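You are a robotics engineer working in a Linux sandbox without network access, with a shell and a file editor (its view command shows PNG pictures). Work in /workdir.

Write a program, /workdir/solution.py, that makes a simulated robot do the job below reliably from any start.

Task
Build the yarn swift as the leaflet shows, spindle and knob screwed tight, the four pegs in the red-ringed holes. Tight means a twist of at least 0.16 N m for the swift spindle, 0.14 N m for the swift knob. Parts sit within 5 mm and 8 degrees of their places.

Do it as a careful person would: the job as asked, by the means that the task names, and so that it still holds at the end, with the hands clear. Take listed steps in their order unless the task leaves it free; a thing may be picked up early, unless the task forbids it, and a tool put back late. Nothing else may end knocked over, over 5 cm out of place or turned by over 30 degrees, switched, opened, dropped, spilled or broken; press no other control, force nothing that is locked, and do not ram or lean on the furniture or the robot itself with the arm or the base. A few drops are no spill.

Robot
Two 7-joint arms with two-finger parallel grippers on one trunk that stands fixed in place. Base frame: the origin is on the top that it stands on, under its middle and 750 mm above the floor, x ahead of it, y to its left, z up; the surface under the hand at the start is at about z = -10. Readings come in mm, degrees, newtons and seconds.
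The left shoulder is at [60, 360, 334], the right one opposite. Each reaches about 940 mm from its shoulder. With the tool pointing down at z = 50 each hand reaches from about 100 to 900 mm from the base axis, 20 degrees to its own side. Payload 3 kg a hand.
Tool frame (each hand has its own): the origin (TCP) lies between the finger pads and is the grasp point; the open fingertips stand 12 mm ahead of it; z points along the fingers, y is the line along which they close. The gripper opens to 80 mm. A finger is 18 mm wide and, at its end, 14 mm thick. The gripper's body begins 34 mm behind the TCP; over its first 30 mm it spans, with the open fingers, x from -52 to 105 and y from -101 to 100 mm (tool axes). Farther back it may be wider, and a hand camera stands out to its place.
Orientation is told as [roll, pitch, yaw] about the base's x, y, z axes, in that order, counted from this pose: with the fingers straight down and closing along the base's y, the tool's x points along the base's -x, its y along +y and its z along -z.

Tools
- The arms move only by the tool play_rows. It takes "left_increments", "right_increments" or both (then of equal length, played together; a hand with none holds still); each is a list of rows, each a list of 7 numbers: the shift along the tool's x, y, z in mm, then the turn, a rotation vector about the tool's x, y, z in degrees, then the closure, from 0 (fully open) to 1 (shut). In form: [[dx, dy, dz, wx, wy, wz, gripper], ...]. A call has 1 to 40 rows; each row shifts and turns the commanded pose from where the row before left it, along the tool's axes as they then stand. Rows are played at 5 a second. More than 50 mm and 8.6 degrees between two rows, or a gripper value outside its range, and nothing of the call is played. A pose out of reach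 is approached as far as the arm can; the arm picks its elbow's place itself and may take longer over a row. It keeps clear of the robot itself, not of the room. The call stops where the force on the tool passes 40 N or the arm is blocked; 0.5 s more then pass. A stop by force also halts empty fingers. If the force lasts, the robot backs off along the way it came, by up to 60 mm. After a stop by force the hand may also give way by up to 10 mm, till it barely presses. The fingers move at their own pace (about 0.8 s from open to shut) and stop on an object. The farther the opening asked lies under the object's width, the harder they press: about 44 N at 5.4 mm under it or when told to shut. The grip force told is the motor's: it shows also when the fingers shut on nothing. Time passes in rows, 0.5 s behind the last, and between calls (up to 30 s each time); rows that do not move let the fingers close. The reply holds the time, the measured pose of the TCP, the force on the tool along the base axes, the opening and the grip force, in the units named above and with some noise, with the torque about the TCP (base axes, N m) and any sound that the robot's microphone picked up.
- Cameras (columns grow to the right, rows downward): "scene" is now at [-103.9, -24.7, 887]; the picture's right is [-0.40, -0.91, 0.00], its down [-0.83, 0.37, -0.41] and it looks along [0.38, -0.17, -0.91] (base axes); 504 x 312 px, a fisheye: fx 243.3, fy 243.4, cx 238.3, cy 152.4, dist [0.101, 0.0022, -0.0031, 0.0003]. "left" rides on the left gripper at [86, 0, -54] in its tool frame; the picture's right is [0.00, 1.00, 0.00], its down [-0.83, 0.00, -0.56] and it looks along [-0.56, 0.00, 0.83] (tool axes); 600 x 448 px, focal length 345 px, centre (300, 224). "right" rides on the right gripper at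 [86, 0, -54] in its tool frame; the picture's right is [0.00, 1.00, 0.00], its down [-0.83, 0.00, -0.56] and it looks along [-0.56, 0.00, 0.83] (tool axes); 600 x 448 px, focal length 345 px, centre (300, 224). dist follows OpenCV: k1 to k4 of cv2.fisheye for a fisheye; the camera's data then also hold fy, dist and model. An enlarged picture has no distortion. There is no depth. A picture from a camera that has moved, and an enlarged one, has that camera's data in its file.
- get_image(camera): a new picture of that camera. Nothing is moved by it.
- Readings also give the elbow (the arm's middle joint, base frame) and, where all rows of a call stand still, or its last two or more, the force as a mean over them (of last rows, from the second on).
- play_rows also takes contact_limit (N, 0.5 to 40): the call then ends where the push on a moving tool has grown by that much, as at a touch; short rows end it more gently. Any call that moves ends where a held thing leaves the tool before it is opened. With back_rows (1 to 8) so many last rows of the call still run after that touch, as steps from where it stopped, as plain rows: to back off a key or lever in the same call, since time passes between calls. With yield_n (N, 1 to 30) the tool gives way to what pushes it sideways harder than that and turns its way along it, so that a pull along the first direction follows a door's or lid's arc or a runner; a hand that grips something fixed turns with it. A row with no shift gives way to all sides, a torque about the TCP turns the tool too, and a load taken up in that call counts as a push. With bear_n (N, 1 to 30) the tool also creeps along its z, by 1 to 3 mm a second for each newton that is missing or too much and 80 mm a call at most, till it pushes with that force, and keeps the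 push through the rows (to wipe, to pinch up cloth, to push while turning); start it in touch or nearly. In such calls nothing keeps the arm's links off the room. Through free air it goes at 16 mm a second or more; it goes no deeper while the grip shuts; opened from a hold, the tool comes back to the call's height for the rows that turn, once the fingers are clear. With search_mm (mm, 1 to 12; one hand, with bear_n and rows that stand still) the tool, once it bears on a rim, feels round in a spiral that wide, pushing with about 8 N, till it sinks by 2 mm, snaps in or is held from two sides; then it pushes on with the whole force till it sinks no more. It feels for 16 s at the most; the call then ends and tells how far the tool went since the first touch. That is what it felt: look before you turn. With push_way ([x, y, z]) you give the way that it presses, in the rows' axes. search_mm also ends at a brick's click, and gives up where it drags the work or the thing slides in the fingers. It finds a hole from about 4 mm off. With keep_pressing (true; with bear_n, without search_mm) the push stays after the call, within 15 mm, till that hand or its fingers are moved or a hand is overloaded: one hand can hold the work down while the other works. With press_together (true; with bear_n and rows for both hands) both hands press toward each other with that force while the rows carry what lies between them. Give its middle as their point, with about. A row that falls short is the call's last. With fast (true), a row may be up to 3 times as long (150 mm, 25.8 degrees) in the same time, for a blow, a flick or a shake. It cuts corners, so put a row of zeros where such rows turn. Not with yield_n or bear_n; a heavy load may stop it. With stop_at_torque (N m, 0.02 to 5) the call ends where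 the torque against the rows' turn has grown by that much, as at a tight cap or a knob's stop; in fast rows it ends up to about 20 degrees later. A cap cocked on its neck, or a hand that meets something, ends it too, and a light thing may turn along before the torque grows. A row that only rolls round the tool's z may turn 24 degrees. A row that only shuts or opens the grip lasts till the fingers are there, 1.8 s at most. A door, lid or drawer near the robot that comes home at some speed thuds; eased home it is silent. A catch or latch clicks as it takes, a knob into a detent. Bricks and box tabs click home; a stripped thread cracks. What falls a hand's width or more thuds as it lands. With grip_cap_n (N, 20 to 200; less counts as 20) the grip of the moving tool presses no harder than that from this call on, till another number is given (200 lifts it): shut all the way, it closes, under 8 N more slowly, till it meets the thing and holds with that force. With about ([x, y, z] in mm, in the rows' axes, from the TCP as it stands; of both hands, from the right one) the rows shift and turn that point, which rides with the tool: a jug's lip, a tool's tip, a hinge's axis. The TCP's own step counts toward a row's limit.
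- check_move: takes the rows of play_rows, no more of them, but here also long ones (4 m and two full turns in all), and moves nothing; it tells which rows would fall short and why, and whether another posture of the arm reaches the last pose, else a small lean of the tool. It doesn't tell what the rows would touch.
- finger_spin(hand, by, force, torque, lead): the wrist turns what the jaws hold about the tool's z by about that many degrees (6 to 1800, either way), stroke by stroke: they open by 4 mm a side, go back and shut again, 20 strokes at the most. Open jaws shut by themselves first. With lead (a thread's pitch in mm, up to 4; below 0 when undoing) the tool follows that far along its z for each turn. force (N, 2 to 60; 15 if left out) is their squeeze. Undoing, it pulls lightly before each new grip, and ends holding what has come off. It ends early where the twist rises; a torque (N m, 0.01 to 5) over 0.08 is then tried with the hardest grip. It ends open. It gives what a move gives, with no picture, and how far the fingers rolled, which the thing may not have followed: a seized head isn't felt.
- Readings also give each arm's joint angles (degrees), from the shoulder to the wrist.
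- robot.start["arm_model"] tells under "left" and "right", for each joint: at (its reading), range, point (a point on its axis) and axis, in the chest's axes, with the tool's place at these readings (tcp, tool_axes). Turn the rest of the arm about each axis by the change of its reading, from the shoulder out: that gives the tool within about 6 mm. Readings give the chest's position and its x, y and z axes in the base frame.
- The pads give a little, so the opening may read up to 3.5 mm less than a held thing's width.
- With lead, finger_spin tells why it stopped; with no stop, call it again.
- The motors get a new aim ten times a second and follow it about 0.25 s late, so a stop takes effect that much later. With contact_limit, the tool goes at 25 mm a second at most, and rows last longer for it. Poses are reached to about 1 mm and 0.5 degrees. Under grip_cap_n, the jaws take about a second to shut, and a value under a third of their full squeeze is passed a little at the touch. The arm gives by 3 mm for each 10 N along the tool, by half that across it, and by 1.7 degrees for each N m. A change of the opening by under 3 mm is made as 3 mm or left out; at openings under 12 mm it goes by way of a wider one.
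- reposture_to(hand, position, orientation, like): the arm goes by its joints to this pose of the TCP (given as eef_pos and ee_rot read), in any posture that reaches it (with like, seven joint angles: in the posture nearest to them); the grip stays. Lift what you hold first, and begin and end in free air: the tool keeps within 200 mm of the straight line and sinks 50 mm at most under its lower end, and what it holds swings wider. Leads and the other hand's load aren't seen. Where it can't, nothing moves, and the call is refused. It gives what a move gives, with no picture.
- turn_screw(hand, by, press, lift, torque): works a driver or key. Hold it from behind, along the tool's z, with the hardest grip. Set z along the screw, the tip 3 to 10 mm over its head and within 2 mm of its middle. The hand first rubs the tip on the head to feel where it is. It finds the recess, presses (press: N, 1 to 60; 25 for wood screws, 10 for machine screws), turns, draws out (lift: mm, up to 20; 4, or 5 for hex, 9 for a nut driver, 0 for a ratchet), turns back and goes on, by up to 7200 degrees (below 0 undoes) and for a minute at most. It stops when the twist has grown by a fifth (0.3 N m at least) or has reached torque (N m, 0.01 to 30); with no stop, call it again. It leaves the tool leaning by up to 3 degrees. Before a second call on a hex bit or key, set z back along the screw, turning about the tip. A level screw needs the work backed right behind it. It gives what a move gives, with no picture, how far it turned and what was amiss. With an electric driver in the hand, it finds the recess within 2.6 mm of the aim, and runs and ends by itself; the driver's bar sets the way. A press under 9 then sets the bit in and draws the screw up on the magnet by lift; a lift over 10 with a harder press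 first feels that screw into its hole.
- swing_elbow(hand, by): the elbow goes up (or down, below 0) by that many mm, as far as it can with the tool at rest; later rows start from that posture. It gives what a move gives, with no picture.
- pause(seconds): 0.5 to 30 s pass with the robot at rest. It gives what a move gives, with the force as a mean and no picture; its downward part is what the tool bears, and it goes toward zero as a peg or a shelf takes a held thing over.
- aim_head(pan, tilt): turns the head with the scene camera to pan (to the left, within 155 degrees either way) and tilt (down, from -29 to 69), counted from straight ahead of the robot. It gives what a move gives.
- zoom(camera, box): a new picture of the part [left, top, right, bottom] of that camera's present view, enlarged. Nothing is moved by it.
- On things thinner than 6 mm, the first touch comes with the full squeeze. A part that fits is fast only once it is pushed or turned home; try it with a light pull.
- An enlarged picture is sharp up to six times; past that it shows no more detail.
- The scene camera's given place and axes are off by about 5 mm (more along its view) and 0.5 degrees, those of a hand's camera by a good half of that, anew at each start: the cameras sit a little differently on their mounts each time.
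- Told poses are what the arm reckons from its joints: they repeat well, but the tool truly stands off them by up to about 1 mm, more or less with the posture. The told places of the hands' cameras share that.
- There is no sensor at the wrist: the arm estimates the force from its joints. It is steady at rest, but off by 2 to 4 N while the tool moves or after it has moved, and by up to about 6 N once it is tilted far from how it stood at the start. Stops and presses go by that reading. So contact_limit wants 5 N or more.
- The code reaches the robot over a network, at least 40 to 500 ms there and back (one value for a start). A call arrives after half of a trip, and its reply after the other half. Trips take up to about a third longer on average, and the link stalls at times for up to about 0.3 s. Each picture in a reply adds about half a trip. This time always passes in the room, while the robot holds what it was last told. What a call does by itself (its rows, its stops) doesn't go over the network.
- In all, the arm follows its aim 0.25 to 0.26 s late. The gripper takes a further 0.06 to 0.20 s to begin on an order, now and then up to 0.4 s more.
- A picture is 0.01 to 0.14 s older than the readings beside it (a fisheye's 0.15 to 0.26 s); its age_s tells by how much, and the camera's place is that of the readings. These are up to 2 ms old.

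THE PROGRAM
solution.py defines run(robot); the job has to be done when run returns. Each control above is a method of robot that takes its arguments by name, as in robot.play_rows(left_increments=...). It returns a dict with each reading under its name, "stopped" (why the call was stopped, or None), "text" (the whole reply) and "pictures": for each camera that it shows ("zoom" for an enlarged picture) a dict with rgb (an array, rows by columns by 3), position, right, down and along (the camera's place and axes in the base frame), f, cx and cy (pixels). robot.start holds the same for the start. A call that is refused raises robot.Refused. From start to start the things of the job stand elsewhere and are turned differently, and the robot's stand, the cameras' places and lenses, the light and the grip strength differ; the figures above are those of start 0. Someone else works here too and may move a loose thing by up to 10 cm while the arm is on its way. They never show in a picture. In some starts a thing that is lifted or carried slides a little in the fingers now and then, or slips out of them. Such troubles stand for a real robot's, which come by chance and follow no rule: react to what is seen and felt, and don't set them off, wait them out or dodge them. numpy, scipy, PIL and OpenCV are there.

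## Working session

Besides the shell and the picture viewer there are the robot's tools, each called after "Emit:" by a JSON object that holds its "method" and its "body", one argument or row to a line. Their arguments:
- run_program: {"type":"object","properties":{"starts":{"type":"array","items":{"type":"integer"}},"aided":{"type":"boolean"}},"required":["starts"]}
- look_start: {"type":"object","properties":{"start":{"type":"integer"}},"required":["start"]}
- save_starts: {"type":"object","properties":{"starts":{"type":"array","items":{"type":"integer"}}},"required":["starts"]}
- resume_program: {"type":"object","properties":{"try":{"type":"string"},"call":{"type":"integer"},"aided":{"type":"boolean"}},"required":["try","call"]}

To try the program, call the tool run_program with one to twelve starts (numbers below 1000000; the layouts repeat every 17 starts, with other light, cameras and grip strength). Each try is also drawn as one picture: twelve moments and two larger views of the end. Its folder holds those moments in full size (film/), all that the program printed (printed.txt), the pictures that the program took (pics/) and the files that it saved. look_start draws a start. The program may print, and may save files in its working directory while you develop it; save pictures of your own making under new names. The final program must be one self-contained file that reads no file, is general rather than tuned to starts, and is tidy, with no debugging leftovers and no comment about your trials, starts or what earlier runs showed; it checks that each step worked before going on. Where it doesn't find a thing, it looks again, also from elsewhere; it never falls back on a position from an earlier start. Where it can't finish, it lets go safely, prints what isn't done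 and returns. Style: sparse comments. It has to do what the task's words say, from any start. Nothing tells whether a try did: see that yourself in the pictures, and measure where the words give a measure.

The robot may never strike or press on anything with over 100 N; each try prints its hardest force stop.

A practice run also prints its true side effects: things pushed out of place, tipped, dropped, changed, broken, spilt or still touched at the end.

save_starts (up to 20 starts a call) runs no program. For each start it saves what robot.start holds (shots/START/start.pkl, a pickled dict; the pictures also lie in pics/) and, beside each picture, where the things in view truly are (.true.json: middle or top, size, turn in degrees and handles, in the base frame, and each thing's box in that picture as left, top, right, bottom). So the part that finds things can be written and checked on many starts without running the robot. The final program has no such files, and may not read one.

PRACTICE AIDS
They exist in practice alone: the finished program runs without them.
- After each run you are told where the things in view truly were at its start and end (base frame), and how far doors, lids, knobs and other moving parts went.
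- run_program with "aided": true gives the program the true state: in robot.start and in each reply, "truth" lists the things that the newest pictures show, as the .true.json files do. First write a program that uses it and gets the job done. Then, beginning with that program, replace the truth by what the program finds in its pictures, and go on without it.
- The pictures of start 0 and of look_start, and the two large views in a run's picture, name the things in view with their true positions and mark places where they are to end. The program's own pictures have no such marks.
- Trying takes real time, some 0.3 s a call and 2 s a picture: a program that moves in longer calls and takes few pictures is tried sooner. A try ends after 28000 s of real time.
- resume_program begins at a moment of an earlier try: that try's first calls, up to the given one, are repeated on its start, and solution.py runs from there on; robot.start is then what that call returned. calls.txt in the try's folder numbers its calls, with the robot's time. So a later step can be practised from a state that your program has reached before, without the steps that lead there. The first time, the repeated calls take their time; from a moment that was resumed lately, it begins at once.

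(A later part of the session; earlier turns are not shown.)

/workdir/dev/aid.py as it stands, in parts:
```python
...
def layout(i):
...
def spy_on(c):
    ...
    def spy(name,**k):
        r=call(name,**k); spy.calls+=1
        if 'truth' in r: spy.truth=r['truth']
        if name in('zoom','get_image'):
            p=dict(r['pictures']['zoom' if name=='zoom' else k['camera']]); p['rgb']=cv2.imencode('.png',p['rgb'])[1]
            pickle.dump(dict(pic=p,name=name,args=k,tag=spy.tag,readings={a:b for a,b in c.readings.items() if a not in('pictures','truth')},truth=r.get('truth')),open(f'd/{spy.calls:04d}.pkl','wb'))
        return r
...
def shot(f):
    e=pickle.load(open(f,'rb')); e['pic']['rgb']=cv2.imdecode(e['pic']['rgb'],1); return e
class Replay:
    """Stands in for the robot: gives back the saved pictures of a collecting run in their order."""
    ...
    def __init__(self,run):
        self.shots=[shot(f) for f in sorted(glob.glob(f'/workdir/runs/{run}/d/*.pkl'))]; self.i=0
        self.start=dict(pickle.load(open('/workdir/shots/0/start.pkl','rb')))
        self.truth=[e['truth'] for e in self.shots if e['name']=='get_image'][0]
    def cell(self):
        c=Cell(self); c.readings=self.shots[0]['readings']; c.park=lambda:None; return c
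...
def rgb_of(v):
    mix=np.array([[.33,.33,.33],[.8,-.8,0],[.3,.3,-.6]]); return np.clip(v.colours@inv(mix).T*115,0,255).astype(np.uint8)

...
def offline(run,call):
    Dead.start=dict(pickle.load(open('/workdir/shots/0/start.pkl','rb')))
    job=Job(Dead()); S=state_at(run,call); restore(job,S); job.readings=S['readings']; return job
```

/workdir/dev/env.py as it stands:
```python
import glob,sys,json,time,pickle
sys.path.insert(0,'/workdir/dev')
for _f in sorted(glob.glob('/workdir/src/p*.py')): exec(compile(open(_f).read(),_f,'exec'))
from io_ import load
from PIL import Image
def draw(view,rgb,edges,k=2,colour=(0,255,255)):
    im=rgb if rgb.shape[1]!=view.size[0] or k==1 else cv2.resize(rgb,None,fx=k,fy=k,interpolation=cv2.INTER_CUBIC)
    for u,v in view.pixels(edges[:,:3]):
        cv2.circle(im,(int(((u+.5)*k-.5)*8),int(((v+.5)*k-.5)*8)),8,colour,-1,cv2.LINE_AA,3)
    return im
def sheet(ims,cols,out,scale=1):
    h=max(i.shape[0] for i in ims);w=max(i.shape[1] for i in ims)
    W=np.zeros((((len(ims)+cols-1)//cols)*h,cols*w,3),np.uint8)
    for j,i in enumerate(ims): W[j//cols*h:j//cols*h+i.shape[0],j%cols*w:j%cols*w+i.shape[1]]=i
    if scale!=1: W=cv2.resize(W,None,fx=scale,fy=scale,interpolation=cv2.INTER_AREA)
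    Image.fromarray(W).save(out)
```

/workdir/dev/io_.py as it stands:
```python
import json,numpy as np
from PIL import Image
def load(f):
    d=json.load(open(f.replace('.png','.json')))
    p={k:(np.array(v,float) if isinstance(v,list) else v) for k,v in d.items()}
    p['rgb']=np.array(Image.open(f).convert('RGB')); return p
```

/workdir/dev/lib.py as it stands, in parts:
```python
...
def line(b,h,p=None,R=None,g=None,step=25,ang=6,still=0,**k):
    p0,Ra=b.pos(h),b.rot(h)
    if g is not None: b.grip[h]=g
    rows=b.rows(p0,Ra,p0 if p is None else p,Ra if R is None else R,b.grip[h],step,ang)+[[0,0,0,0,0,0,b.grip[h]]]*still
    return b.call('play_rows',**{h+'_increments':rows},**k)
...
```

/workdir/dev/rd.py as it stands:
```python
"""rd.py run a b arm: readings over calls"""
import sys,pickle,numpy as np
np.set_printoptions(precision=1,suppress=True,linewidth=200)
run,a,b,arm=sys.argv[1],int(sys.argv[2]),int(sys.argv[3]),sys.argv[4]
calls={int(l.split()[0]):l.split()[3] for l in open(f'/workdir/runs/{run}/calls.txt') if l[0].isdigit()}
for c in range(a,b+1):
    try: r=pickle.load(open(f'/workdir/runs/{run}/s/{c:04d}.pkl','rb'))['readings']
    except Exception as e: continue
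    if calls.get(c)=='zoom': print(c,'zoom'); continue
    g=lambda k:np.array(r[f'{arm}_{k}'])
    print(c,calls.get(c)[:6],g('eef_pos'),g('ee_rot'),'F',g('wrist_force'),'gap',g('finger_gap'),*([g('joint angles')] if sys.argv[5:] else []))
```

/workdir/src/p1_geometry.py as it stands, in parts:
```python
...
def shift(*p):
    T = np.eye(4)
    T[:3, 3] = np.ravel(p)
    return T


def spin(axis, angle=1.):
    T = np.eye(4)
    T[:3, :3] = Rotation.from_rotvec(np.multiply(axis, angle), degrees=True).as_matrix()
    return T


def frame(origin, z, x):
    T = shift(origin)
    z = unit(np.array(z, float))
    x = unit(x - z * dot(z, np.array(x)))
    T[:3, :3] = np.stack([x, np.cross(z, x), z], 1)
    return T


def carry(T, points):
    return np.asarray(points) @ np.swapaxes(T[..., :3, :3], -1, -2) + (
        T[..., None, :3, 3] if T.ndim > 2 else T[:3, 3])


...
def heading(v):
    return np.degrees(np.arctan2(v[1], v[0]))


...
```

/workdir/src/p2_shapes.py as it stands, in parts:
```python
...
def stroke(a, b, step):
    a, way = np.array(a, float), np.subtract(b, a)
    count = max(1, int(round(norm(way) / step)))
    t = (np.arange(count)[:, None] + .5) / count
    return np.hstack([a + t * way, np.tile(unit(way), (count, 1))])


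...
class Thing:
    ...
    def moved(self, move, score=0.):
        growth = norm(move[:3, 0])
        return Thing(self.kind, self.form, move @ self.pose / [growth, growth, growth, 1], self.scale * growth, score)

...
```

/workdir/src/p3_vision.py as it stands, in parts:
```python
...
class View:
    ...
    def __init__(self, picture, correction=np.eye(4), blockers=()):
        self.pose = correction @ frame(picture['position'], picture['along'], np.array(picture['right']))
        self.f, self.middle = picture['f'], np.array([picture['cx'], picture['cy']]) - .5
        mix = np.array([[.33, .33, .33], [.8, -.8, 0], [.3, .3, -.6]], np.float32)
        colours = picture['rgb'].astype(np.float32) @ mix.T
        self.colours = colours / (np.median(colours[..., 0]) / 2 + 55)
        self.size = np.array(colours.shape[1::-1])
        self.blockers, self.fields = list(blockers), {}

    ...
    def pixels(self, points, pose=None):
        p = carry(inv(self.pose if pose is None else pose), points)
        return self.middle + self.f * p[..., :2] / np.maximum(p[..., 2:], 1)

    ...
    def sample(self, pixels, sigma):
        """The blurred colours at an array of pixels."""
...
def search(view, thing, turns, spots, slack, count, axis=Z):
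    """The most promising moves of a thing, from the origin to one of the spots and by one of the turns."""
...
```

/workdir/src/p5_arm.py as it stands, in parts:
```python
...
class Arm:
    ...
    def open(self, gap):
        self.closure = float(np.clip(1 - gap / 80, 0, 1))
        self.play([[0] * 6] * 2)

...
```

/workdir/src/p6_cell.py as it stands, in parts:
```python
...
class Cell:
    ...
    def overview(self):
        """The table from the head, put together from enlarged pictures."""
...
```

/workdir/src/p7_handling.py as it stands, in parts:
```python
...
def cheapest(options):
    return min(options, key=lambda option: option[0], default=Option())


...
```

View /tmp/s1.png

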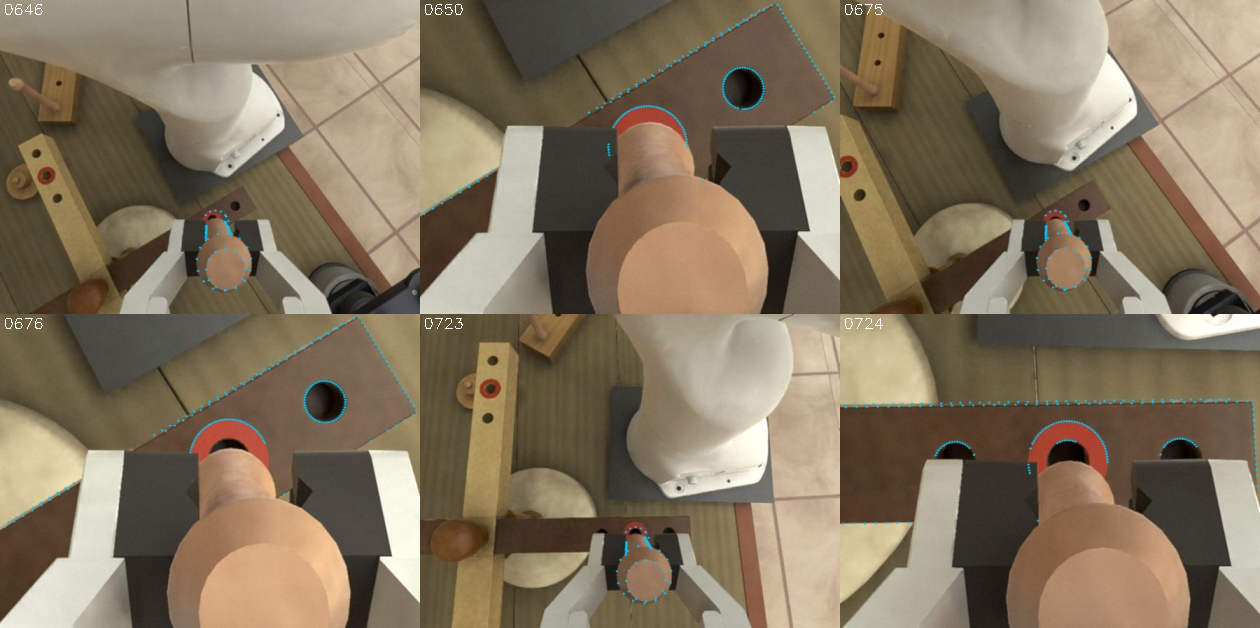

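View /tmp/s.png

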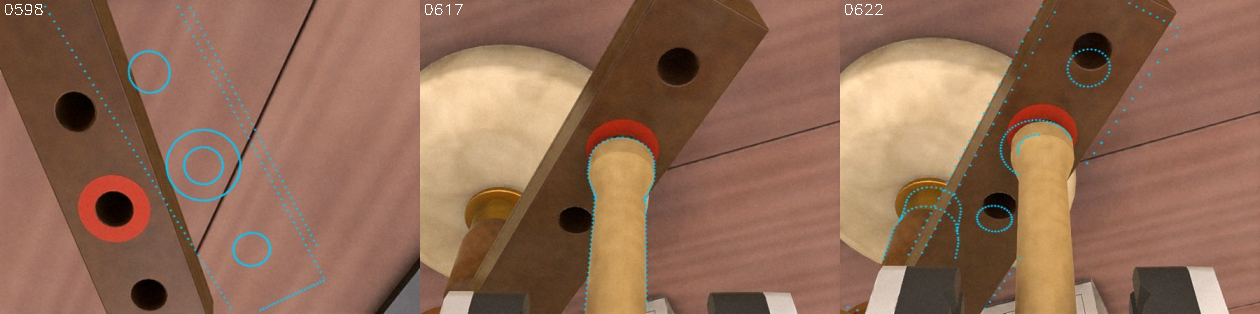

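```bash
cd /workdir && awk '$1>=50' runs/036_start121/log.txt | cut -c1-200; python dev/rd.py 036_start121 93 98 left j; python dev/rd.py 036_start121 168 176 right j; ls runs/036_start121 runs/036_start121/film
```

```text
  59  cal right [361.   21.2  -4.7] 0.990 0.82
  59 orient -4.8 0.991 [361.   21.2  -4.8] [array([-0.4,  1.7,  3. ,  1.2,  0.6, -0.9]), array([-3.8, -0.5,  3.3, -0.8,  3. ,  1.4])]
  76  track r spindle True 0.62>0.75 [165.1  42.2  12.8] [ 1.1 -1.1 -0.2]
  83  track l washer on block True 0.68>0.85 [177.  -96.8   9.1] [ 0.9 -0.6  0.1]
  87  track l dark arm True 0.82>0.83 [409.3 173.8   6.3] [-1.3 -0.7  0.1]
  90  track l pale arm True 0.74>0.86 [428.5 382.9   6.3] [-3.1 -2.2  0. ]
  95  track l knob True 0.55>0.72 [ 127.8 -208.2   13.1] [ 2.3 -0.6  0. ]
  95   refused reposture_to it found no way there; nothing moved
  96   refused reposture_to it found no way there; nothing moved
  97   refused reposture_to it found no way there; nothing moved
  97 SETBACK the left arm found no way
 115  track l peg in block True 0.48>0.43 [728.7 645.1  65.6] [269.  -24.6   0. ]
 122  track l peg in block False 0.39>0.39 [709.5 629.   65.6] [0. 0. 0.]
 128  track l peg in block False 0.48>0.48 [459.7 669.6  65.6] [0. 0. 0.]
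 142  track l peg in block True 0.44>0.63 [  68.9 -130.6   65.6] [1.2 0.8 0.1]
 144   refused reposture_to it found no way there; nothing moved
 144   refused reposture_to it found no way there; nothing moved
 145   refused reposture_to it found no way there; nothing moved
 145 SETBACK the left arm found no way
 173   stopped reposture_to ght): force on tool passed its limit
 173 SETBACK the right arm was stopped: stopped (right hand): the force on the tool passed its limit at 60 N (the readings are from after the stop); the commanded pose is now the measured one
 202   stopped reposture_to ght): arm was blocked (hand on somet
 202 SETBACK the right arm was stopped: stopped (right hand): the arm was blocked (hand on something outside); the commanded pose is now the measured one
 236  track l peg in block False 0.37>0.37 [431.2  86.3  65.6] [0. 0. 0.]
 240   refused reposture_to it found no way there; nothing moved
 241   refused reposture_to it found no way there; nothing moved
 242   refused reposture_to it found no way there; nothing moved
 242 SETBACK the left arm found no way
 305   stopped reposture_to ght): arm was blocked; commanded pos
 305 SETBACK the right arm was stopped: stopped (right hand): the arm was blocked; the commanded pose is now the measured one
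93 repost [ 124.5 -157.   216.8] [  0.1   9.4 -89.9] F [ 0.4  1.  -0.6] gap 24.5 [ 87.4   8.7  -4.2 123.9  -0.7  56.9  -6.4]
94 play_r [ 125.6 -156.8  216.7] [  0.2   9.3 -90. ] F [ 0.3  1.5 -0.8] gap 24.5 [ 87.3   8.5  -4.2 124.1  -0.8  56.6  -6.4]
95 zoom
96 repost [ 125.4 -156.8  297.1] [  0.2   9.1 -90. ] F [1.  1.3 1.1] gap 24.5 [ 86.3   2.5  -3.2 119.1  -1.2  67.5  -6.3]
97 repost [  31.1 -162.9  349. ] [   0.1    9.1 -135.2] F [ 0.1  1.5 -0.2] gap 24.5 [ 90.6  -0.8   4.6 115.7  -6.2  72.2 -37.8]
98 repost [187.7 -16.2 577.9] [   0.7    5.  -113.4] F [ 0.2  1.  -0.6] gap 24.5 [ 68.4 -23.2   3.6 105.6  -2.5 100.8 -42.1]
168 zoom
169 repost [ 165.5 -234.1  718.5] [ 0.2  0.2 94.8] F [-1.5 -1.1 -0.2] gap 24.1 [ 49.2 -44.9   0.2  94.9   0.2 130.2 -45.3]
170 repost [ 165.5 -234.1  718.5] [ 0.2  0.2 94.8] F [-1.3 -0.7 -0.6] gap 24.1 [ 49.2 -44.9   0.2  94.9   0.2 130.2 -45.3]
171 play_r [ 165.6 -234.3  718.5] [ 0.2  0.2 94.8] F [-1.3 -0.8 -0.5] gap 24.1 [ 49.2 -44.9   0.2  94.9   0.2 130.2 -45.3]
172 repost [ 406.  -220.2  521.9] [5.3 2.4 6. ] F [-1.5  0.1 -0.3] gap 24.1 [ 18.8 -31.5   0.  121.4   5.7  91.3  13. ]
173 repost [ 478.6 -367.4  329.8] [  2.6   9.  -65.3] F [-2.5 -0.8 -2.1] gap 24.1 [ -4.3 -20.9  -0.2 140.8  10.2  62.6  56.1]
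174 repost [ 380.6 -205.   552.2] [ 4.9  1.6 17.8] F [-0.4 -0.7 -2. ] gap 24.1 [ 21.9 -33.1   0.6 118.    5.4  96.2   5.2]
175 repost [ 164.7 -234.1  718.5] [-0.2 -0.2 95.1] F [-2.   0.  -2.6] gap 24.1 [ 49.  -45.3   0.3  95.2   0.3 129.7 -45.7]
176 play_r [ 165.7 -234.1  718.5] [-0.1 -0.1 94.9] F [-2.5  0.4 -2.6] gap 24.1 [ 48.9 -45.1   0.3  95.1   0.3 129.8 -45.6]
runs/036_start121:
calls.txt
d
film
film.png
log.txt
pics
printed.txt
s
solution.py
v

runs/036_start121/film:
00_0s.png
01_25s.png
02_51s.png
03_87s.png
04_112s.png
05_141s.png
06_165s.png
07_209s.png
08_254s.png
09_326s.png
10_386s.png
11_441s.png
```

View /workdir/runs/036_start121/film.png

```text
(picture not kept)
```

```bash
cd /workdir && cat > /tmp/t.py <<'E'
exec(open('/workdir/dev/env.py').read()); exec(open('/workdir/dev/aid.py').read())
np.set_printoptions(precision=1,suppress=True,linewidth=200)
j=offline('036_start121',171)
for t in j.things: print(t.kind,t.spot,heading(t.pose[:3,0]).round(),round(t.scale,3),round(t.score,2))
for t in layout(121): print(t['name'],t['centre'],t['yaw'],t['size'])
E
python /tmp/t.py
```

```text
leaflet [ 202.4 -344.9   -5. ] -124.0 1.035 0.85
foot [361.   21.2  -4.8] 0.0 0.991 0.83
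spindle [120.9  -1.2  12.8] -135.0 0.991 0.75
washer [177.  -96.8  19. ] -0.0 0.991 0.85
dark arm [409.3 173.8  -4.6] 140.0 0.991 0.83
pale arm [428.5 382.9  -4.7] -11.0 0.991 0.86
knob [ 127.8 -208.2   -4.8] 0.0 0.991 0.72
peg [728.  644.8   0.2] -0.0 0.991 0.43
peg [  68.8 -130.5    0.2] 0.0 0.991 0.63
limestone swift foot [361.0, 22.0, 30.0] 120.0 [169.0, 169.0, 69.0]
brass washer [178.0, -97.0, 21.0] -131.0 [56.0, 56.0, 4.0]
dark swift arm [410.0, 174.0, 6.0] -40.0 [377.0, 30.0, 22.0]
pale swift arm [429.0, 383.0, 6.0] 169.0 [377.0, 30.0, 22.0]
skein peg [69.0, -130.0, 58.0] -136.0 [18.0, 18.0, 115.0]
skein peg [34.0, -165.0, 58.0] -136.0 [18.0, 18.0, 115.0]
skein peg [-2.0, -200.0, 58.0] -136.0 [18.0, 18.0, 115.0]
skein peg [-37.0, -234.0, 58.0] -136.0 [18.0, 18.0, 115.0]
swift spindle [165.0, 43.0, 13.0] -135.0 [36.0, 36.0, 124.0]
swift knob [129.0, -208.0, 13.0] -165.0 [32.0, 32.0, 36.0]
leaflet [289.0, -413.0, 136.0] -124.0 [445.0, 204.0, 281.0]
washer block [178.0, -97.0, 11.0] -131.0 [64.0, 64.0, 32.0]
```

```bash
cd /workdir && cat > /tmp/t.py <<'E'
exec(open('/workdir/dev/env.py').read()); exec(open('/workdir/dev/aid.py').read())
import os,re
np.set_printoptions(precision=0,suppress=True,linewidth=200)
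have={}
for d in sorted(glob.glob('/workdir/runs/*_start*')):
    n=int(re.search(r'start(\d+)',d).group(1))
    for f in sorted(glob.glob(d+'/d/*.pkl'))[:3]:
        e=pickle.load(open(f,'rb'))
        if isinstance(e,dict) and e.get('name')=='get_image' and e['args'].get('camera')=='scene': have.setdefault(n%17,[]).append(f); break
print({k:len(v) for k,v in sorted(have.items())})
pickle.dump(have,open('/workdir/dev/overviews.pkl','wb'))
for i in range(17):
    T=layout(i); foot=[t for t in T if 'foot' in t['name']][0]; leaf=[t for t in T if 'leaf' in t['name']][0]
    F=shift(*leaf['centre'][:2],0)@spin(Z,leaf['yaw'])
    P=carry(inv(F),np.array([t['centre'] for t in T if t is not leaf]))
    print(i,'leaf',leaf['centre'][:2],leaf['yaw'],'foot',carry(inv(F),foot['centre'])[:2],'range',P.min(0)[:2],P.max(0)[:2],'far',max(norm(np.subtract(t['centre'],foot['centre'])) for t in T if t is not leaf).round(),'bases',carry(inv(F),[[60,360,0],[60,-360,0]])[:,:2].ravel())
E
python /tmp/t.py
```

```text
{0: 3, 1: 3, 2: 2, 3: 2, 4: 3, 5: 3, 6: 3, 7: 2, 8: 1, 9: 1, 10: 1, 11: 1, 12: 1, 13: 3, 14: 1, 15: 1, 16: 1}
0 leaf [663.0, -336.0] -100.0 foot [-264. -434.] range [-660. -637.] [ 144. -219.] far 410.0 bases [-581. -715.  128. -590.]
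1 leaf [658.0, 146.0] -82.0 foot [-152. -231.] range [-436. -542.] [ 245. -231.] far 484.0 bases [-295. -562.  418. -663.]
2 leaf [289.0, -413.0] -124.0 foot [-401. -184.] range [-738. -370.] [  34. -184.] far 474.0 bases [-513. -622.   84. -219.]
3 leaf [671.0, -177.0] -104.0 foot [-219. -378.] range [-539. -589.] [ 134. -289.] far 370.0 bases [-373. -723.  325. -549.]
4 leaf [688.0, -143.0] -78.0 foot [-400. -416.] range [-719. -460.] [-47. -61.] far 478.0 bases [-623. -510.   82. -659.]
5 leaf [664.0, 66.0] -79.0 foot [-246. -235.] range [-541. -566.] [  86. -181.] far 459.0 bases [-404. -537.  303. -674.]
6 leaf [721.0, -360.0] -81.0 foot [-210. -435.] range [-484. -526.] [ 175. -247.] far 396.0 bases [-815. -540. -103. -653.]
7 leaf [626.0, -53.0] -81.0 foot [-176. -433.] range [-488. -465.] [ 185. -146.] far 424.0 bases [-496. -494.  215. -607.]
8 leaf [624.0, -361.0] -90.0 foot [-379. -299.] range [-673. -538.] [  52. -130.] far 441.0 bases [-721. -564.   -1. -564.]
9 leaf [629.0, -290.0] -87.0 foot [-377. -104.] range [-687. -461.] [-19. -72.] far 506.0 bases [-679. -534.   40. -572.]
10 leaf [635, -274] -108 foot [-336. -540.] range [-624. -540.] [  54. -227.] far 394.0 bases [-425. -743.  259. -520.]
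11 leaf [655.0, -86.0] -91.0 foot [-245. -491.] range [-561. -546.] [  73. -230.] far 349.0 bases [-436. -603.  284. -590.]
12 leaf [740.0, -190.0] -91.0 foot [-274. -434.] range [-551. -583.] [  48. -205.] far 360.0 bases [-538. -689.  182. -677.]
13 leaf [571.0, -220.0] -90.0 foot [-386. -184.] range [-674. -332.] [ 104. -104.] far 500.0 bases [-580. -511.  140. -511.]
14 leaf [668.0, -418.0] -89.0 foot [-359. -254.] range [-589. -540.] [ -67. -195.] far 345.0 bases [-788. -594.  -69. -607.]
15 leaf [621.0, -176.0] -72.0 foot [-480. -122.] range [-759. -418.] [-154.  -63.] far 442.0 bases [-683. -368.    2. -590.]
16 leaf [705.0, -119.0] -102.0 foot [-173. -399.] range [-434. -444.] [ 245. -213.] far 423.0 bases [-334. -730.  370. -581.]
```

```bash
cd /workdir && cat > /tmp/t.py <<'E'
exec(open('/workdir/dev/env.py').read()); exec(open('/workdir/dev/aid.py').read())
have=pickle.load(open('/workdir/dev/overviews.pkl','rb'))
ims=[]
for i in range(17):
    e=shot(have[i][-1]); p=e['pic']
    T=layout(i); leaf=[t for t in T if 'leaf' in t['name']][0]
    F=shift(*leaf['centre'][:2],-5)@spin(Z,leaf['yaw'])
    # plan view in the leaflet's frame
    k=7
    gx,gy=np.meshgrid(np.arange(-1100,650,k),np.arange(500,-900,-k))
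    P=carry(F,np.stack([gx,gy,0*gx],-1).reshape(-1,3))
    C=frame(p['position'],p['along'],np.array(p['right']))
    q=carry(inv(C),P); r=norm(q[:,:2],axis=1); th=np.arctan2(r,q[:,2]); d=p['dist']
    td=th*(1+d[0]*th**2+d[1]*th**4+d[2]*th**6+d[3]*th**8)
    uv=(q[:,:2]*(td/r)[:,None]*p['f']+[p['cx'],p['cy']]).astype(np.float32).reshape(*gx.shape,2)
    im=cv2.remap(p['rgb'],uv,None,cv2.INTER_LINEAR)
    cv2.line(im,(0,500//k),(20,500//k),(0,255,255));cv2.line(im,(0,300//k),(20,300//k),(0,255,255)); cv2.putText(im,str(i),(3,14),0,.5,(255,255,255),1)
    ims.append(im)
sheet(ims,6,'/tmp/s.png')
E
python /tmp/t.py
```

```text
(no output)
```

View /tmp/s.png

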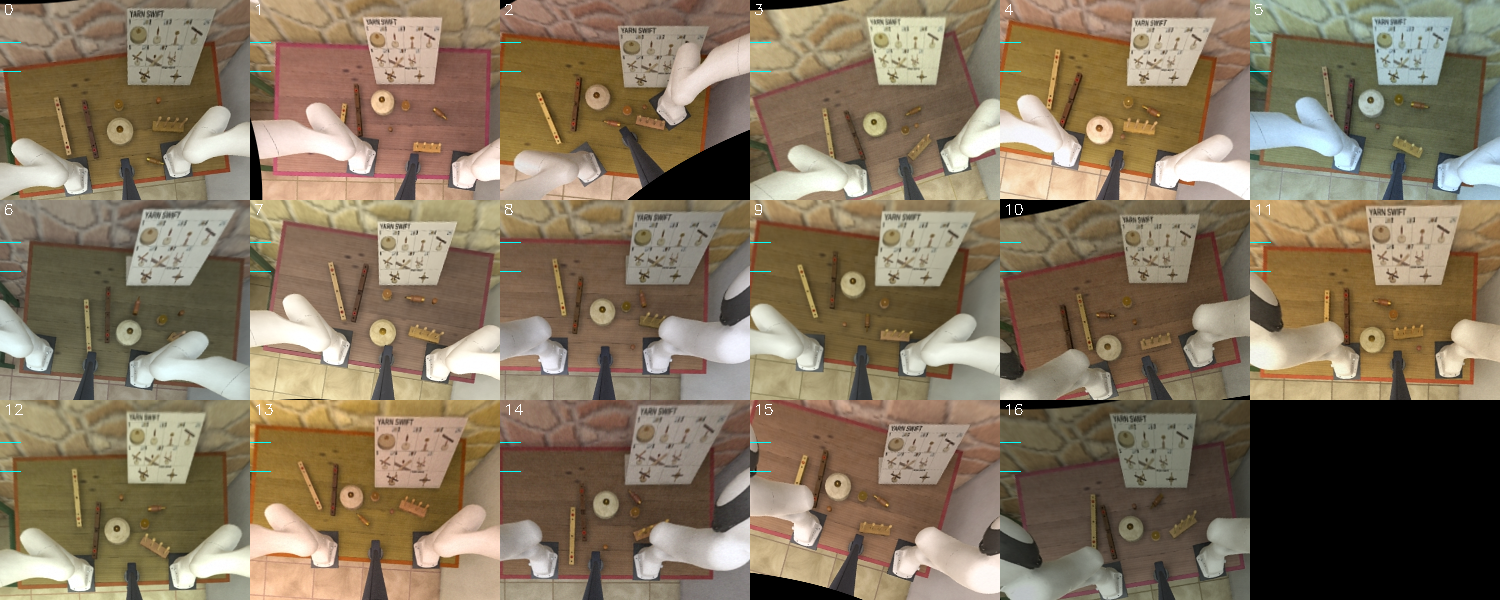

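```bash
cd /workdir && cat > /tmp/t.py <<'E'
exec(open('/workdir/dev/env.py').read()); exec(open('/workdir/dev/aid.py').read())
import os,re
np.set_printoptions(precision=0,suppress=True,linewidth=200)
have=pickle.load(open('/workdir/dev/overviews.pkl','rb'))
def overview_of(f):
    d=os.path.dirname(f); fs=[g for g in sorted(glob.glob(d+'/*.pkl')) if g>=f][:8]
    R=Replay.__new__(Replay); R.shots=[shot(g) for g in fs]; R.i=0; R.start=dict(pickle.load(open('/workdir/shots/0/start.pkl','rb')))
    c=R.cell(); return c,c.overview()
ims=[]
for i in (0,1,2,6,8,14):
    c,v=overview_of(have[i][-1])
    k=4
    gy,gx=np.meshgrid(np.arange(1100,-1200,-k),np.arange(1100,-400,-k))
    uv=v.pixels(np.stack([gx,gy,0*gx-5],-1).reshape(-1,3)).astype(np.float32).reshape(*gx.shape,2)
    ims.append(cv2.remap(rgb_of(v),uv,None,cv2.INTER_LINEAR))
sheet(ims,3,'/tmp/s.png',.8)
E
python /tmp/t.py
```

```text
(no output)
```

View /tmp/s.png

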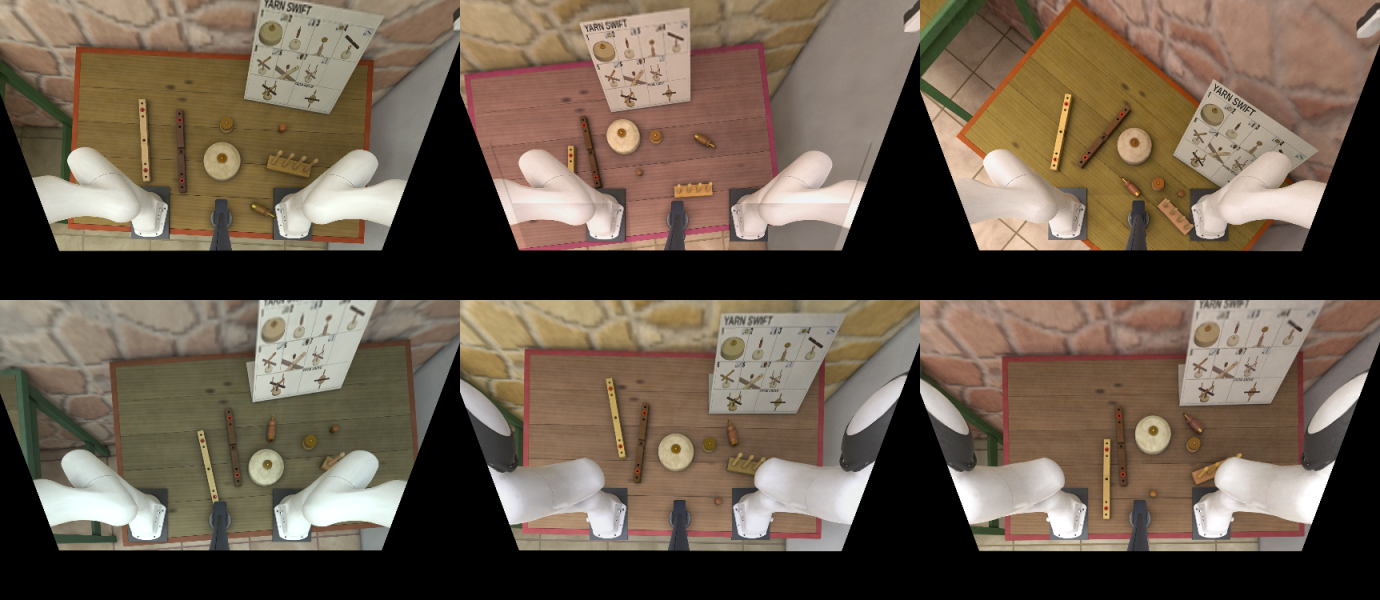

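```bash
cd /workdir && cat >> dev/aid.py <<'E'
def overview_of(f):
    import os
    fs=[g for g in sorted(glob.glob(os.path.dirname(f)+'/*.pkl')) if g>=f][:8]
    R=Replay.__new__(Replay); R.shots=[shot(g) for g in fs]; R.i=0; R.start=dict(pickle.load(open('/workdir/shots/0/start.pkl','rb')))
    c=R.cell(); return c,c.overview()
E
cat > /tmp/t.py <<'E'
exec(open('/workdir/dev/env.py').read()); exec(open('/workdir/dev/aid.py').read())
np.set_printoptions(precision=0,suppress=True,linewidth=200)
have=pickle.load(open('/workdir/dev/overviews.pkl','rb'))
def loop(corners,step): return [stroke(corners[i-1],corners[i],step) for i in range(len(corners))]
class Top(Shape):
    solids=[]
    def holds(self,x,y,z): return z<-1
    def outline(self,eye,step):
        return [e for x,y in ((465,745),(437,717)) for e in loop([(x,y,0),(-x,y,0),(-x,-y,0),(x,-y,0)],max(step,20))]
SHAPES['top']=Top()
ims=[]
for i in range(17):
  for f in have[i][-2:]:
    c,v=overview_of(f); t0=time.time()
    top=Thing('top','top',np.eye(4),1.)
    spots=np.mgrid[0:600:15,-500:500:15,:1].reshape(3,-1).T-5*Z
    R=[]
    for m in search(v,top,np.arange(-88,90,2),spots,20,5):
        g=top.moved(m); R.append(g.moved(*fit(v,[g],[40,40,0,.3,.3,3,.04],25,g.pose)))
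    R.sort(key=lambda g:-g.score); g=R[0]
    print(i,g.spot,'%.0f %.3f'%(heading(g.pose[:3,0]),g.scale),[(round(r.score,2),int(norm(r.spot-g.spot))) for r in R[:4]],'%.1fs'%(time.time()-t0))
E
python /tmp/t.py
```

```text
0 [390. 256.  -5.] -3 0.984 [(0.39, 0), (0.34, 582), (0.23, 145), (0.17, 251)] 1.6s
0 [390. 256.  -5.] -3 0.984 [(0.4, 0), (0.34, 582), (0.22, 145), (0.18, 251)] 1.6s
1 [361. 284.  -5.] 7 1.009 [(0.45, 0), (0.27, 170), (0.25, 119), (0.15, 199)] 1.6s
1 [361. 284.  -5.] 7 1.009 [(0.4, 0), (0.24, 119), (0.23, 168), (0.15, 198)] 1.5s
2 [306.  44.  -5.] -40 0.998 [(0.45, 0), (0.42, 393), (0.27, 438), (0.13, 120)] 1.7s
2 [306.  44.  -5.] -40 0.998 [(0.46, 0), (0.43, 393), (0.27, 438), (0.13, 326)] 1.7s
3 [366. 138.  -5.] 5 1.002 [(0.49, 0), (0.48, 298), (0.39, 160), (0.35, 131)] 1.7s
3 [366. 138.  -5.] 5 1.002 [(0.49, 0), (0.48, 297), (0.35, 130), (0.3, 144)] 1.6s
4 [368. 461.  -5.] 2 1.007 [(0.38, 0), (0.2, 265), (0.17, 261), (0.15, 116)] 1.6s
4 [368. 459.  -5.] 2 1.008 [(0.37, 0), (0.2, 261), (0.16, 261), (0.14, 116)] 1.6s
5 [359. 252.  -5.] 5 1.010 [(0.47, 0), (0.35, 130), (0.33, 402), (0.16, 179)] 1.6s
5 [359. 252.  -5.] 5 1.011 [(0.47, 0), (0.35, 130), (0.32, 402), (0.15, 178)] 1.6s
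6 [ 395. -231.   -5.] 4 1.013 [(0.49, 0), (0.32, 394), (0.16, 496), (0.14, 660)] 1.7s
6 [ 395. -232.   -5.] 4 1.013 [(0.5, 0), (0.32, 394), (0.14, 495), (0.13, 661)] 1.6s
7 [390. 112.  -5.] 0 1.003 [(0.51, 0), (0.39, 339), (0.36, 160), (0.13, 131)] 1.6s
7 [390. 112.  -5.] 0 1.003 [(0.49, 0), (0.41, 339), (0.36, 160), (0.14, 132)] 1.6s
8 [390. 429.  -5.] -1 0.993 [(0.4, 0), (0.36, 284), (0.33, 412), (0.3, 389)] 1.6s
9 [173. 388.  -5.] 85 0.975 [(0.5, 0), (0.32, 386), (0.12, 535), (0.1, 294)] 1.6s
10 [390.  67.  -5.] -6 1.007 [(0.4, 0), (0.4, 146), (0.3, 377), (0.14, 377)] 1.6s
11 [359. 275.  -5.] -3 0.991 [(0.48, 0), (0.44, 114), (0.39, 96), (0.39, 338)] 1.7s
12 [409.  63.  -5.] 1 0.999 [(0.49, 0), (0.29, 171), (0.15, 388), (0.14, 435)] 1.6s
13 [405. 132.  -5.] -4 0.996 [(0.48, 0), (0.4, 337), (0.35, 170), (0.27, 260)] 1.6s
13 [405. 132.  -5.] -4 0.996 [(0.48, 0), (0.4, 338), (0.35, 170), (0.26, 262)] 1.6s
14 [355. -68.  -5.] 0 1.010 [(0.34, 0), (0.26, 500), (0.2, 356), (0.18, 205)] 1.6s
15 [385. 214.  -5.] 2 0.992 [(0.6, 0), (0.5, 236), (0.31, 130), (0.19, 143)] 1.6s
16 [389. 128.  -5.] -3 1.014 [(0.38, 0), (0.38, 335), (0.13, 211), (0.1, 150)] 1.6s
```

```bash
cd /workdir && cat > /tmp/t.py <<'E'
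exec(open('/workdir/dev/env.py').read()); exec(open('/workdir/dev/aid.py').read())
np.set_printoptions(precision=0,suppress=True,linewidth=200)
have=pickle.load(open('/workdir/dev/overviews.pkl','rb'))
TOP=np.array([465.,745.,0])
CORNERS=np.array([(1,1,1),(-1,1,1),(-1,-1,1),(1,-1,1)])
def find_top(view):
    """The pose of the table's top, told by the band of another colour that runs round it."""
    grid = np.mgrid[-700:1400:10, -1300:1300:10, :1][..., 0].T
    plan, options = view.sample(view.pixels(grid), 4), []
    for turn, size in itertools.product(range(-90, 90), (.97, 1, 1.03)):
        rims = np.zeros((3, 201, 201), np.float32)
        for rim, inset in zip(rims, (14, 45, -17)):
            corners = carry(spin(Z, turn), CORNERS * (TOP * size - inset))[:, :2]
            cv2.polylines(rim, [np.int32(corners / 10 + 100.5)], True, 1)
            rim /= rim.sum()
        contrast = norm(cv2.filter2D(plan*np.float32(W), -1, rims[0] - A*rims[1]-(1-A)*rims[2]), axis=-1)
        options.append((-contrast.max(), shift(grid.reshape(-1, 3)[contrast.argmax()]) @ spin(Z, turn),size,contrast))
    b=cheapest(options); m=norm(grid-b[1][:3,3],axis=-1)>60
    return b[1],b[2],-b[0],max(o[3][m].max() for o in options)
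ims=[]; W=[.4,1,1]
for i in range(17):
  for f in have[i][-1:]:
    c,v=overview_of(f); out=[]
    for A in (1,.6):
        t0=time.time(); T,s,a,b=find_top(v); out+=[T[:2,3],'%.0f %.2f %.3f %.2f |'%(heading(T[:3,0]),s,a,b/a)]
    print(i,*out,'%.1fs'%(time.time()-t0))
    im=rgb_of(v).copy(); cv2.polylines(im,[np.int32(v.pixels(carry(T,CORNERS*TOP*s)))],True,(0,255,255),5); ims.append(im)
sheet(ims,6,'/tmp/s.png',.14)
E
python /tmp/t.py
```

```text
0 [370.   0.] -3 1.03 0.249 0.63 | [370.  20.] -3 0.97 0.182 0.78 | 6.1s
1 [350. 280.] 6 1.00 0.176 0.94 | [350. 280.] 6 1.00 0.187 0.67 | 6.0s
2 [290.  60.] -40 1.03 0.203 0.90 | [300.  70.] -40 0.97 0.154 0.86 | 6.0s
3 [350. 140.] 5 1.03 0.161 0.98 | [360. 140.] 5 1.00 0.154 0.81 | 6.1s
4 [390. 190.] 2 1.03 0.280 0.95 | [380. 950.] 0 0.97 0.235 0.88 | 6.1s
5 [350. 250.] 5 1.00 0.159 0.93 | [350. 250.] 5 1.00 0.168 0.71 | 6.0s
6 [-700. -380.] -90 0.97 0.156 0.96 | [ 390. -230.] 5 1.00 0.135 0.82 | 6.0s
7 [ 670. 1290.] -90 1.00 0.181 0.95 | [ 380. 1030.] 0 0.97 0.166 0.95 | 6.0s
8 [380.  40.] -1 1.00 0.203 0.85 | [380.  40.] -1 1.00 0.230 0.58 | 6.0s
9 [410.  70.] -5 1.03 0.163 0.82 | [410.  70.] -4 1.00 0.172 0.60 | 6.1s
10 [380.  60.] -6 1.00 0.196 0.83 | [380.  60.] -6 1.00 0.224 0.61 | 5.8s
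11 [310. 140.] -3 0.97 0.193 0.96 | [350. 190.] -3 1.00 0.210 0.92 | 5.8s
12 [400.  70.] 1 1.03 0.191 0.98 | [400.  60.] 1 1.00 0.168 0.81 | 5.7s
13 [390. 130.] -4 1.03 0.190 0.85 | [390. 140.] -4 0.97 0.157 0.68 | 5.8s
14 [-700. 1290.] -89 0.97 0.178 0.99 | [370. -70.] 1 1.00 0.189 0.63 | 5.8s
15 [ 330. 1170.] 0 1.00 0.163 1.00 | [ 360. 1290.] 0 1.00 0.164 0.99 | 5.8s
16 [400. 140.] -2 1.03 0.161 0.72 | [400. 120.] -3 0.97 0.110 0.79 | 5.9s
```

View /tmp/s.png

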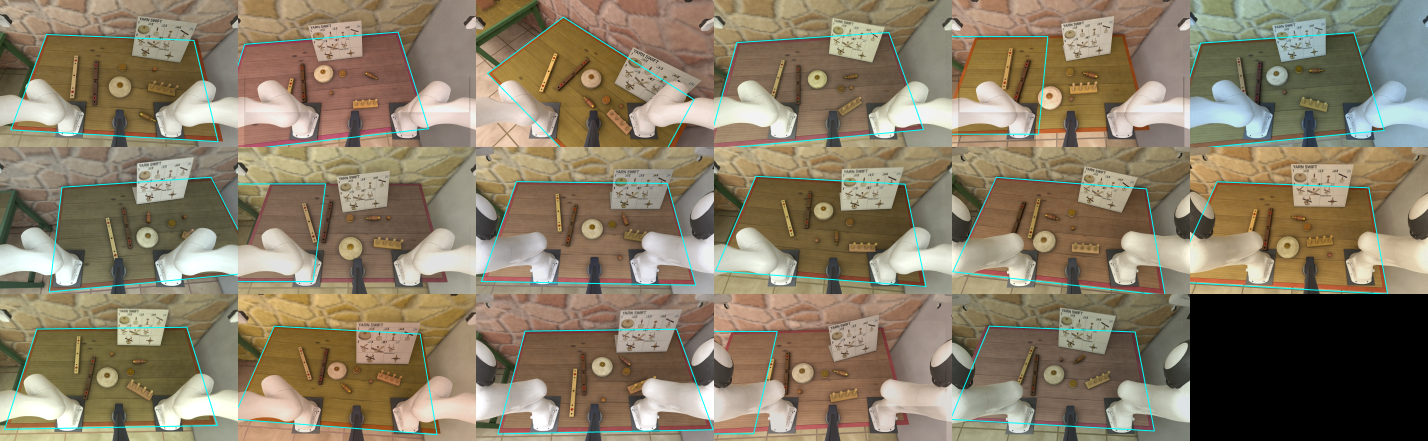

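```bash
cd /workdir && cat > /tmp/t.py <<'E'
exec(open('/workdir/dev/env.py').read()); exec(open('/workdir/dev/aid.py').read())
np.set_printoptions(precision=0,suppress=True,linewidth=200)
have=pickle.load(open('/workdir/dev/overviews.pkl','rb'))
TOP=np.array([465.,745.,0])
CORNERS=np.array([(1,1,1),(-1,1,1),(-1,-1,1),(1,-1,1)])
def find_top(view):
    """The pose of the table's top, told by the reddish band that runs round it."""
    grid = np.mgrid[-500:1300:10, -1300:1300:10, :1][..., 0].T
    red = view.sample(view.pixels(grid), 4)[..., 1]
    bands = np.minimum(cv2.morphologyEx(red, cv2.MORPH_TOPHAT, np.ones((6, 6))), A)
    options = []
    for turn in range(-90, 90):
        corners = carry(spin(Z, turn), CORNERS * (TOP - 14))[:, :2]
        rim = cv2.polylines(np.zeros((201, 201), np.float32), [np.int32(corners / 10 + 100.5)], True, 1, 2)
        match = cv2.filter2D(bands, -1, rim / rim.sum(), borderType=cv2.BORDER_CONSTANT)
        options.append((-match.max(), shift(grid.reshape(-1, 3)[match.argmax()]) @ spin(Z, turn),match))
    b=cheapest(options); m=norm(grid-b[1][:3,3],axis=-1)>70
    return b[1],-b[0],max(o[2][m].max() for o in options)
ims=[]
for i in range(17):
  for f in have[i][:1]:
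    c,v=overview_of(f); out=[]
    for A in (.2,.08):
        t0=time.time(); T,a,b=find_top(v); out+=[T[:2,3],'%.0f %.3f %.2f |'%(heading(T[:3,0]),a,b/a)]
    print(i,*out,'%.1fs'%(time.time()-t0))
    im=rgb_of(v).copy(); cv2.polylines(im,[np.int32(v.pixels(carry(T,CORNERS*TOP)))],True,(0,255,255),5); ims.append(im)
sheet(ims,6,'/tmp/s.png',.14)
E
python /tmp/t.py
```

```text
0 [360.   0.] -1 0.081 0.77 | [360.   0.] -1 0.034 0.80 | 0.7s
1 [350. 250.] 6 0.077 0.70 | [350. 250.] 6 0.037 0.75 | 0.7s
2 [280.  60.] -39 0.082 0.90 | [280.  60.] -39 0.038 0.89 | 0.7s
3 [360. 130.] 6 0.101 0.64 | [360. 130.] 6 0.048 0.67 | 0.7s
4 [400. 200.] 2 0.065 0.84 | [400. 200.] 2 0.034 0.84 | 0.7s
5 [350. 240.] 6 0.068 0.72 | [350. 240.] 6 0.038 0.73 | 0.7s
6 [ 380. -240.] 4 0.096 0.66 | [ 380. -240.] 5 0.045 0.71 | 0.7s
7 [380. 110.] 0 0.096 0.60 | [370. 110.] 0 0.049 0.61 | 0.7s
8 [380.  30.] -1 0.117 0.61 | [380.  30.] -1 0.052 0.66 | 0.7s
9 [410.  70.] -4 0.101 0.57 | [410.  70.] -4 0.046 0.66 | 0.7s
10 [380.  60.] -6 0.117 0.65 | [380.  60.] -6 0.053 0.67 | 0.7s
11 [350. 190.] -3 0.106 0.69 | [350. 190.] -3 0.046 0.73 | 0.7s
12 [400.  60.] 1 0.105 0.57 | [400.  60.] 1 0.051 0.62 | 0.7s
13 [390. 130.] -3 0.088 0.63 | [400. 130.] -3 0.042 0.64 | 0.7s
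14 [370. -70.] 1 0.112 0.61 | [370. -70.] 1 0.049 0.64 | 0.7s
15 [380. 220.] 3 0.099 0.76 | [380. 220.] 3 0.045 0.79 | 0.7s
16 [400. 140.] -1 0.072 0.68 | [400. 140.] -1 0.036 0.67 | 0.7s
```

```bash
cd /workdir && cat > /tmp/t.py <<'E'
exec(open('/workdir/dev/env.py').read()); exec(open('/workdir/dev/aid.py').read())
np.set_printoptions(precision=0,suppress=True,linewidth=200)
have=pickle.load(open('/workdir/dev/overviews.pkl','rb'))
TOP=np.array([465.,745.,0])
CORNERS=np.array([(1,1,1),(-1,1,1),(-1,-1,1),(1,-1,1)])
def find_top(view):
    grid = np.mgrid[-500:1300:10, -1300:1300:10, :1][..., 0].T
    light, red, _ = np.moveaxis(view.sample(view.pixels(grid), 4), -1, 0)
    options = []
    for turn in range(-90, 90):
        rims = np.zeros((3, 201, 201), np.float32)
        for rim, inset in zip(rims, (14, 54, -26)):
            cv2.polylines(rim, [np.int32(carry(spin(Z, turn), CORNERS * (TOP - inset))[:, :2] / 10 + 100.5)], True, 1)
        band, inside, outside = (cv2.filter2D(red / (light + B), -1, rim / rim.sum(), borderType=cv2.BORDER_CONSTANT) for rim in rims)
        match = band - np.maximum(inside, outside)
        options.append((-match.max(), shift(grid.reshape(-1, 3)[match.argmax()]) @ spin(Z, turn),match))
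    b=cheapest(options); m=norm(grid-b[1][:3,3],axis=-1)>70
    return b[1],-b[0],max(o[2][m].max() for o in options)
for i in range(17):
  out=[]
  for f in have[i]:
    c,v=overview_of(f); B=.3
    t0=time.time(); T,a,b=find_top(v); out+=[T[:2,3],'%.0f %.3f %.2f |'%(heading(T[:3,0]),a,b/a)]
  print(i,*out,'%.1fs'%(time.time()-t0))
E
python /tmp/t.py
```

```text
0 [ 640. -270.] 88 0.094 1.00 | [380.   0.] -3 0.170 0.59 | [380.   0.] -3 0.170 0.59 | 1.9s
1 [350. 250.] 6 0.126 0.65 | [350. 280.] 6 0.157 0.68 | [350. 280.] 6 0.158 0.68 | 2.0s
2 [280.  60.] -40 0.140 0.85 | [280.  60.] -40 0.140 0.85 | 1.9s
3 [360. 140.] 6 0.135 0.61 | [360. 140.] 6 0.135 0.61 | 1.9s
4 [660. 840.] -90 0.060 0.94 | [390. 190.] 1 0.135 0.72 | [390. 190.] 1 0.135 0.72 | 1.9s
5 [350. 250.] 6 0.088 0.71 | [350. 240.] 6 0.143 0.58 | [350. 240.] 6 0.143 0.58 | 1.9s
6 [ 380. -240.] 4 0.146 0.65 | [ 380. -230.] 4 0.108 0.58 | [ 380. -230.] 4 0.108 0.58 | 1.8s
7 [380. 110.] 0 0.122 0.60 | [380. 110.] 0 0.122 0.60 | 1.9s
8 [380.  40.] -1 0.190 0.56 | 1.9s
9 [410.  70.] -4 0.181 0.61 | 2.0s
10 [390.  60.] -6 0.195 0.60 | 1.9s
11 [350. 190.] -3 0.191 0.64 | 1.9s
12 [400.  60.] 1 0.155 0.52 | 1.9s
13 [400. 130.] -3 0.128 0.69 | [400. 130.] -3 0.128 0.69 | [400. 130.] -3 0.128 0.69 | 2.0s
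14 [370. -70.] 1 0.182 0.56 | 2.1s
15 [390. 220.] 3 0.138 0.66 | 2.0s
16 [400. 140.] -1 0.070 0.77 | 2.0s
```

```bash
cd /workdir && cat > /tmp/t.py <<'E'
exec(open('/workdir/dev/env.py').read()); exec(open('/workdir/dev/aid.py').read())
np.set_printoptions(precision=0,suppress=True,linewidth=200)
have=pickle.load(open('/workdir/dev/overviews.pkl','rb'))
TOP=np.array([465.,745.,0])
CORNERS=np.array([(1,1,1),(-1,1,1),(-1,-1,1),(1,-1,1)])
REF=[(380,0),(350,280),(280,60),(360,140),(390,190),(350,245),(380,-235),(380,110),(380,40),(410,70),(390,60),(350,190),(400,60),(400,130),(370,-70),(390,220),(400,140)]
def find_top(view,V):
    grid = np.mgrid[-500:1300:10, -1300:1300:10, :1][..., 0].T
    c=view.sample(view.pixels(grid), 4)
    light, red, _ = np.moveaxis(c, -1, 0)
    if V==0: bands = np.minimum(cv2.morphologyEx(red/(light+.3), cv2.MORPH_TOPHAT, np.ones((6, 6))), .2)
    if V==1: bands = np.minimum(cv2.morphologyEx(red/(light+.3), cv2.MORPH_TOPHAT, np.ones((6, 6))), .1)
    if V==2: bands = red/(light+.3)
    options = []
    for turn in range(-60, 60):
        rim = np.zeros((201, 201), np.float32)
        for inset, weight in ((14, 1), (54, -.7), (-26, -.3)):
            cv2.polylines(rim, [np.int32(carry(spin(Z, turn), CORNERS * (TOP - inset))[:, :2] / 10 + 100.5)], True, weight)
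        match = cv2.filter2D(bands, -1, rim, borderType=cv2.BORDER_CONSTANT)
        options.append(match)
    M=np.max(options,0); m=norm(grid[...,:2]-REF[i],axis=-1)>70
    return M[m].max()/M[~m].max()
for i in range(17):
  out=[]
  for f in have[i][:2]:
    c,v=overview_of(f)
    out+=['%.2f'%find_top(v,V) for V in range(3)]+['|']
  print(i,*out)
E
python /tmp/t.py
```

```text
0 0.57 0.66 0.57 | 0.57 0.59 0.52 |
1 0.71 0.75 0.67 | 0.66 0.70 0.67 |
2 0.88 0.84 0.89 | 0.88 0.84 0.89 |
3 0.62 0.69 0.60 | 0.62 0.69 0.60 |
4 0.86 1.10 0.93 | 0.66 0.72 0.67 |
5 0.69 0.75 0.68 | 0.66 0.66 0.64 |
6 0.69 0.72 0.64 | 0.56 0.60 0.59 |
7 0.64 0.67 0.61 | 0.64 0.67 0.61 |
8 0.59 0.68 0.55 |
9 0.52 0.55 0.47 |
10 0.61 0.64 0.59 |
11 0.65 0.70 0.64 |
12 0.55 0.56 0.54 |
13 0.52 0.57 0.52 | 0.52 0.57 0.52 |
14 0.59 0.64 0.55 |
15 0.69 0.73 0.67 |
16 0.51 0.58 0.59 |
```

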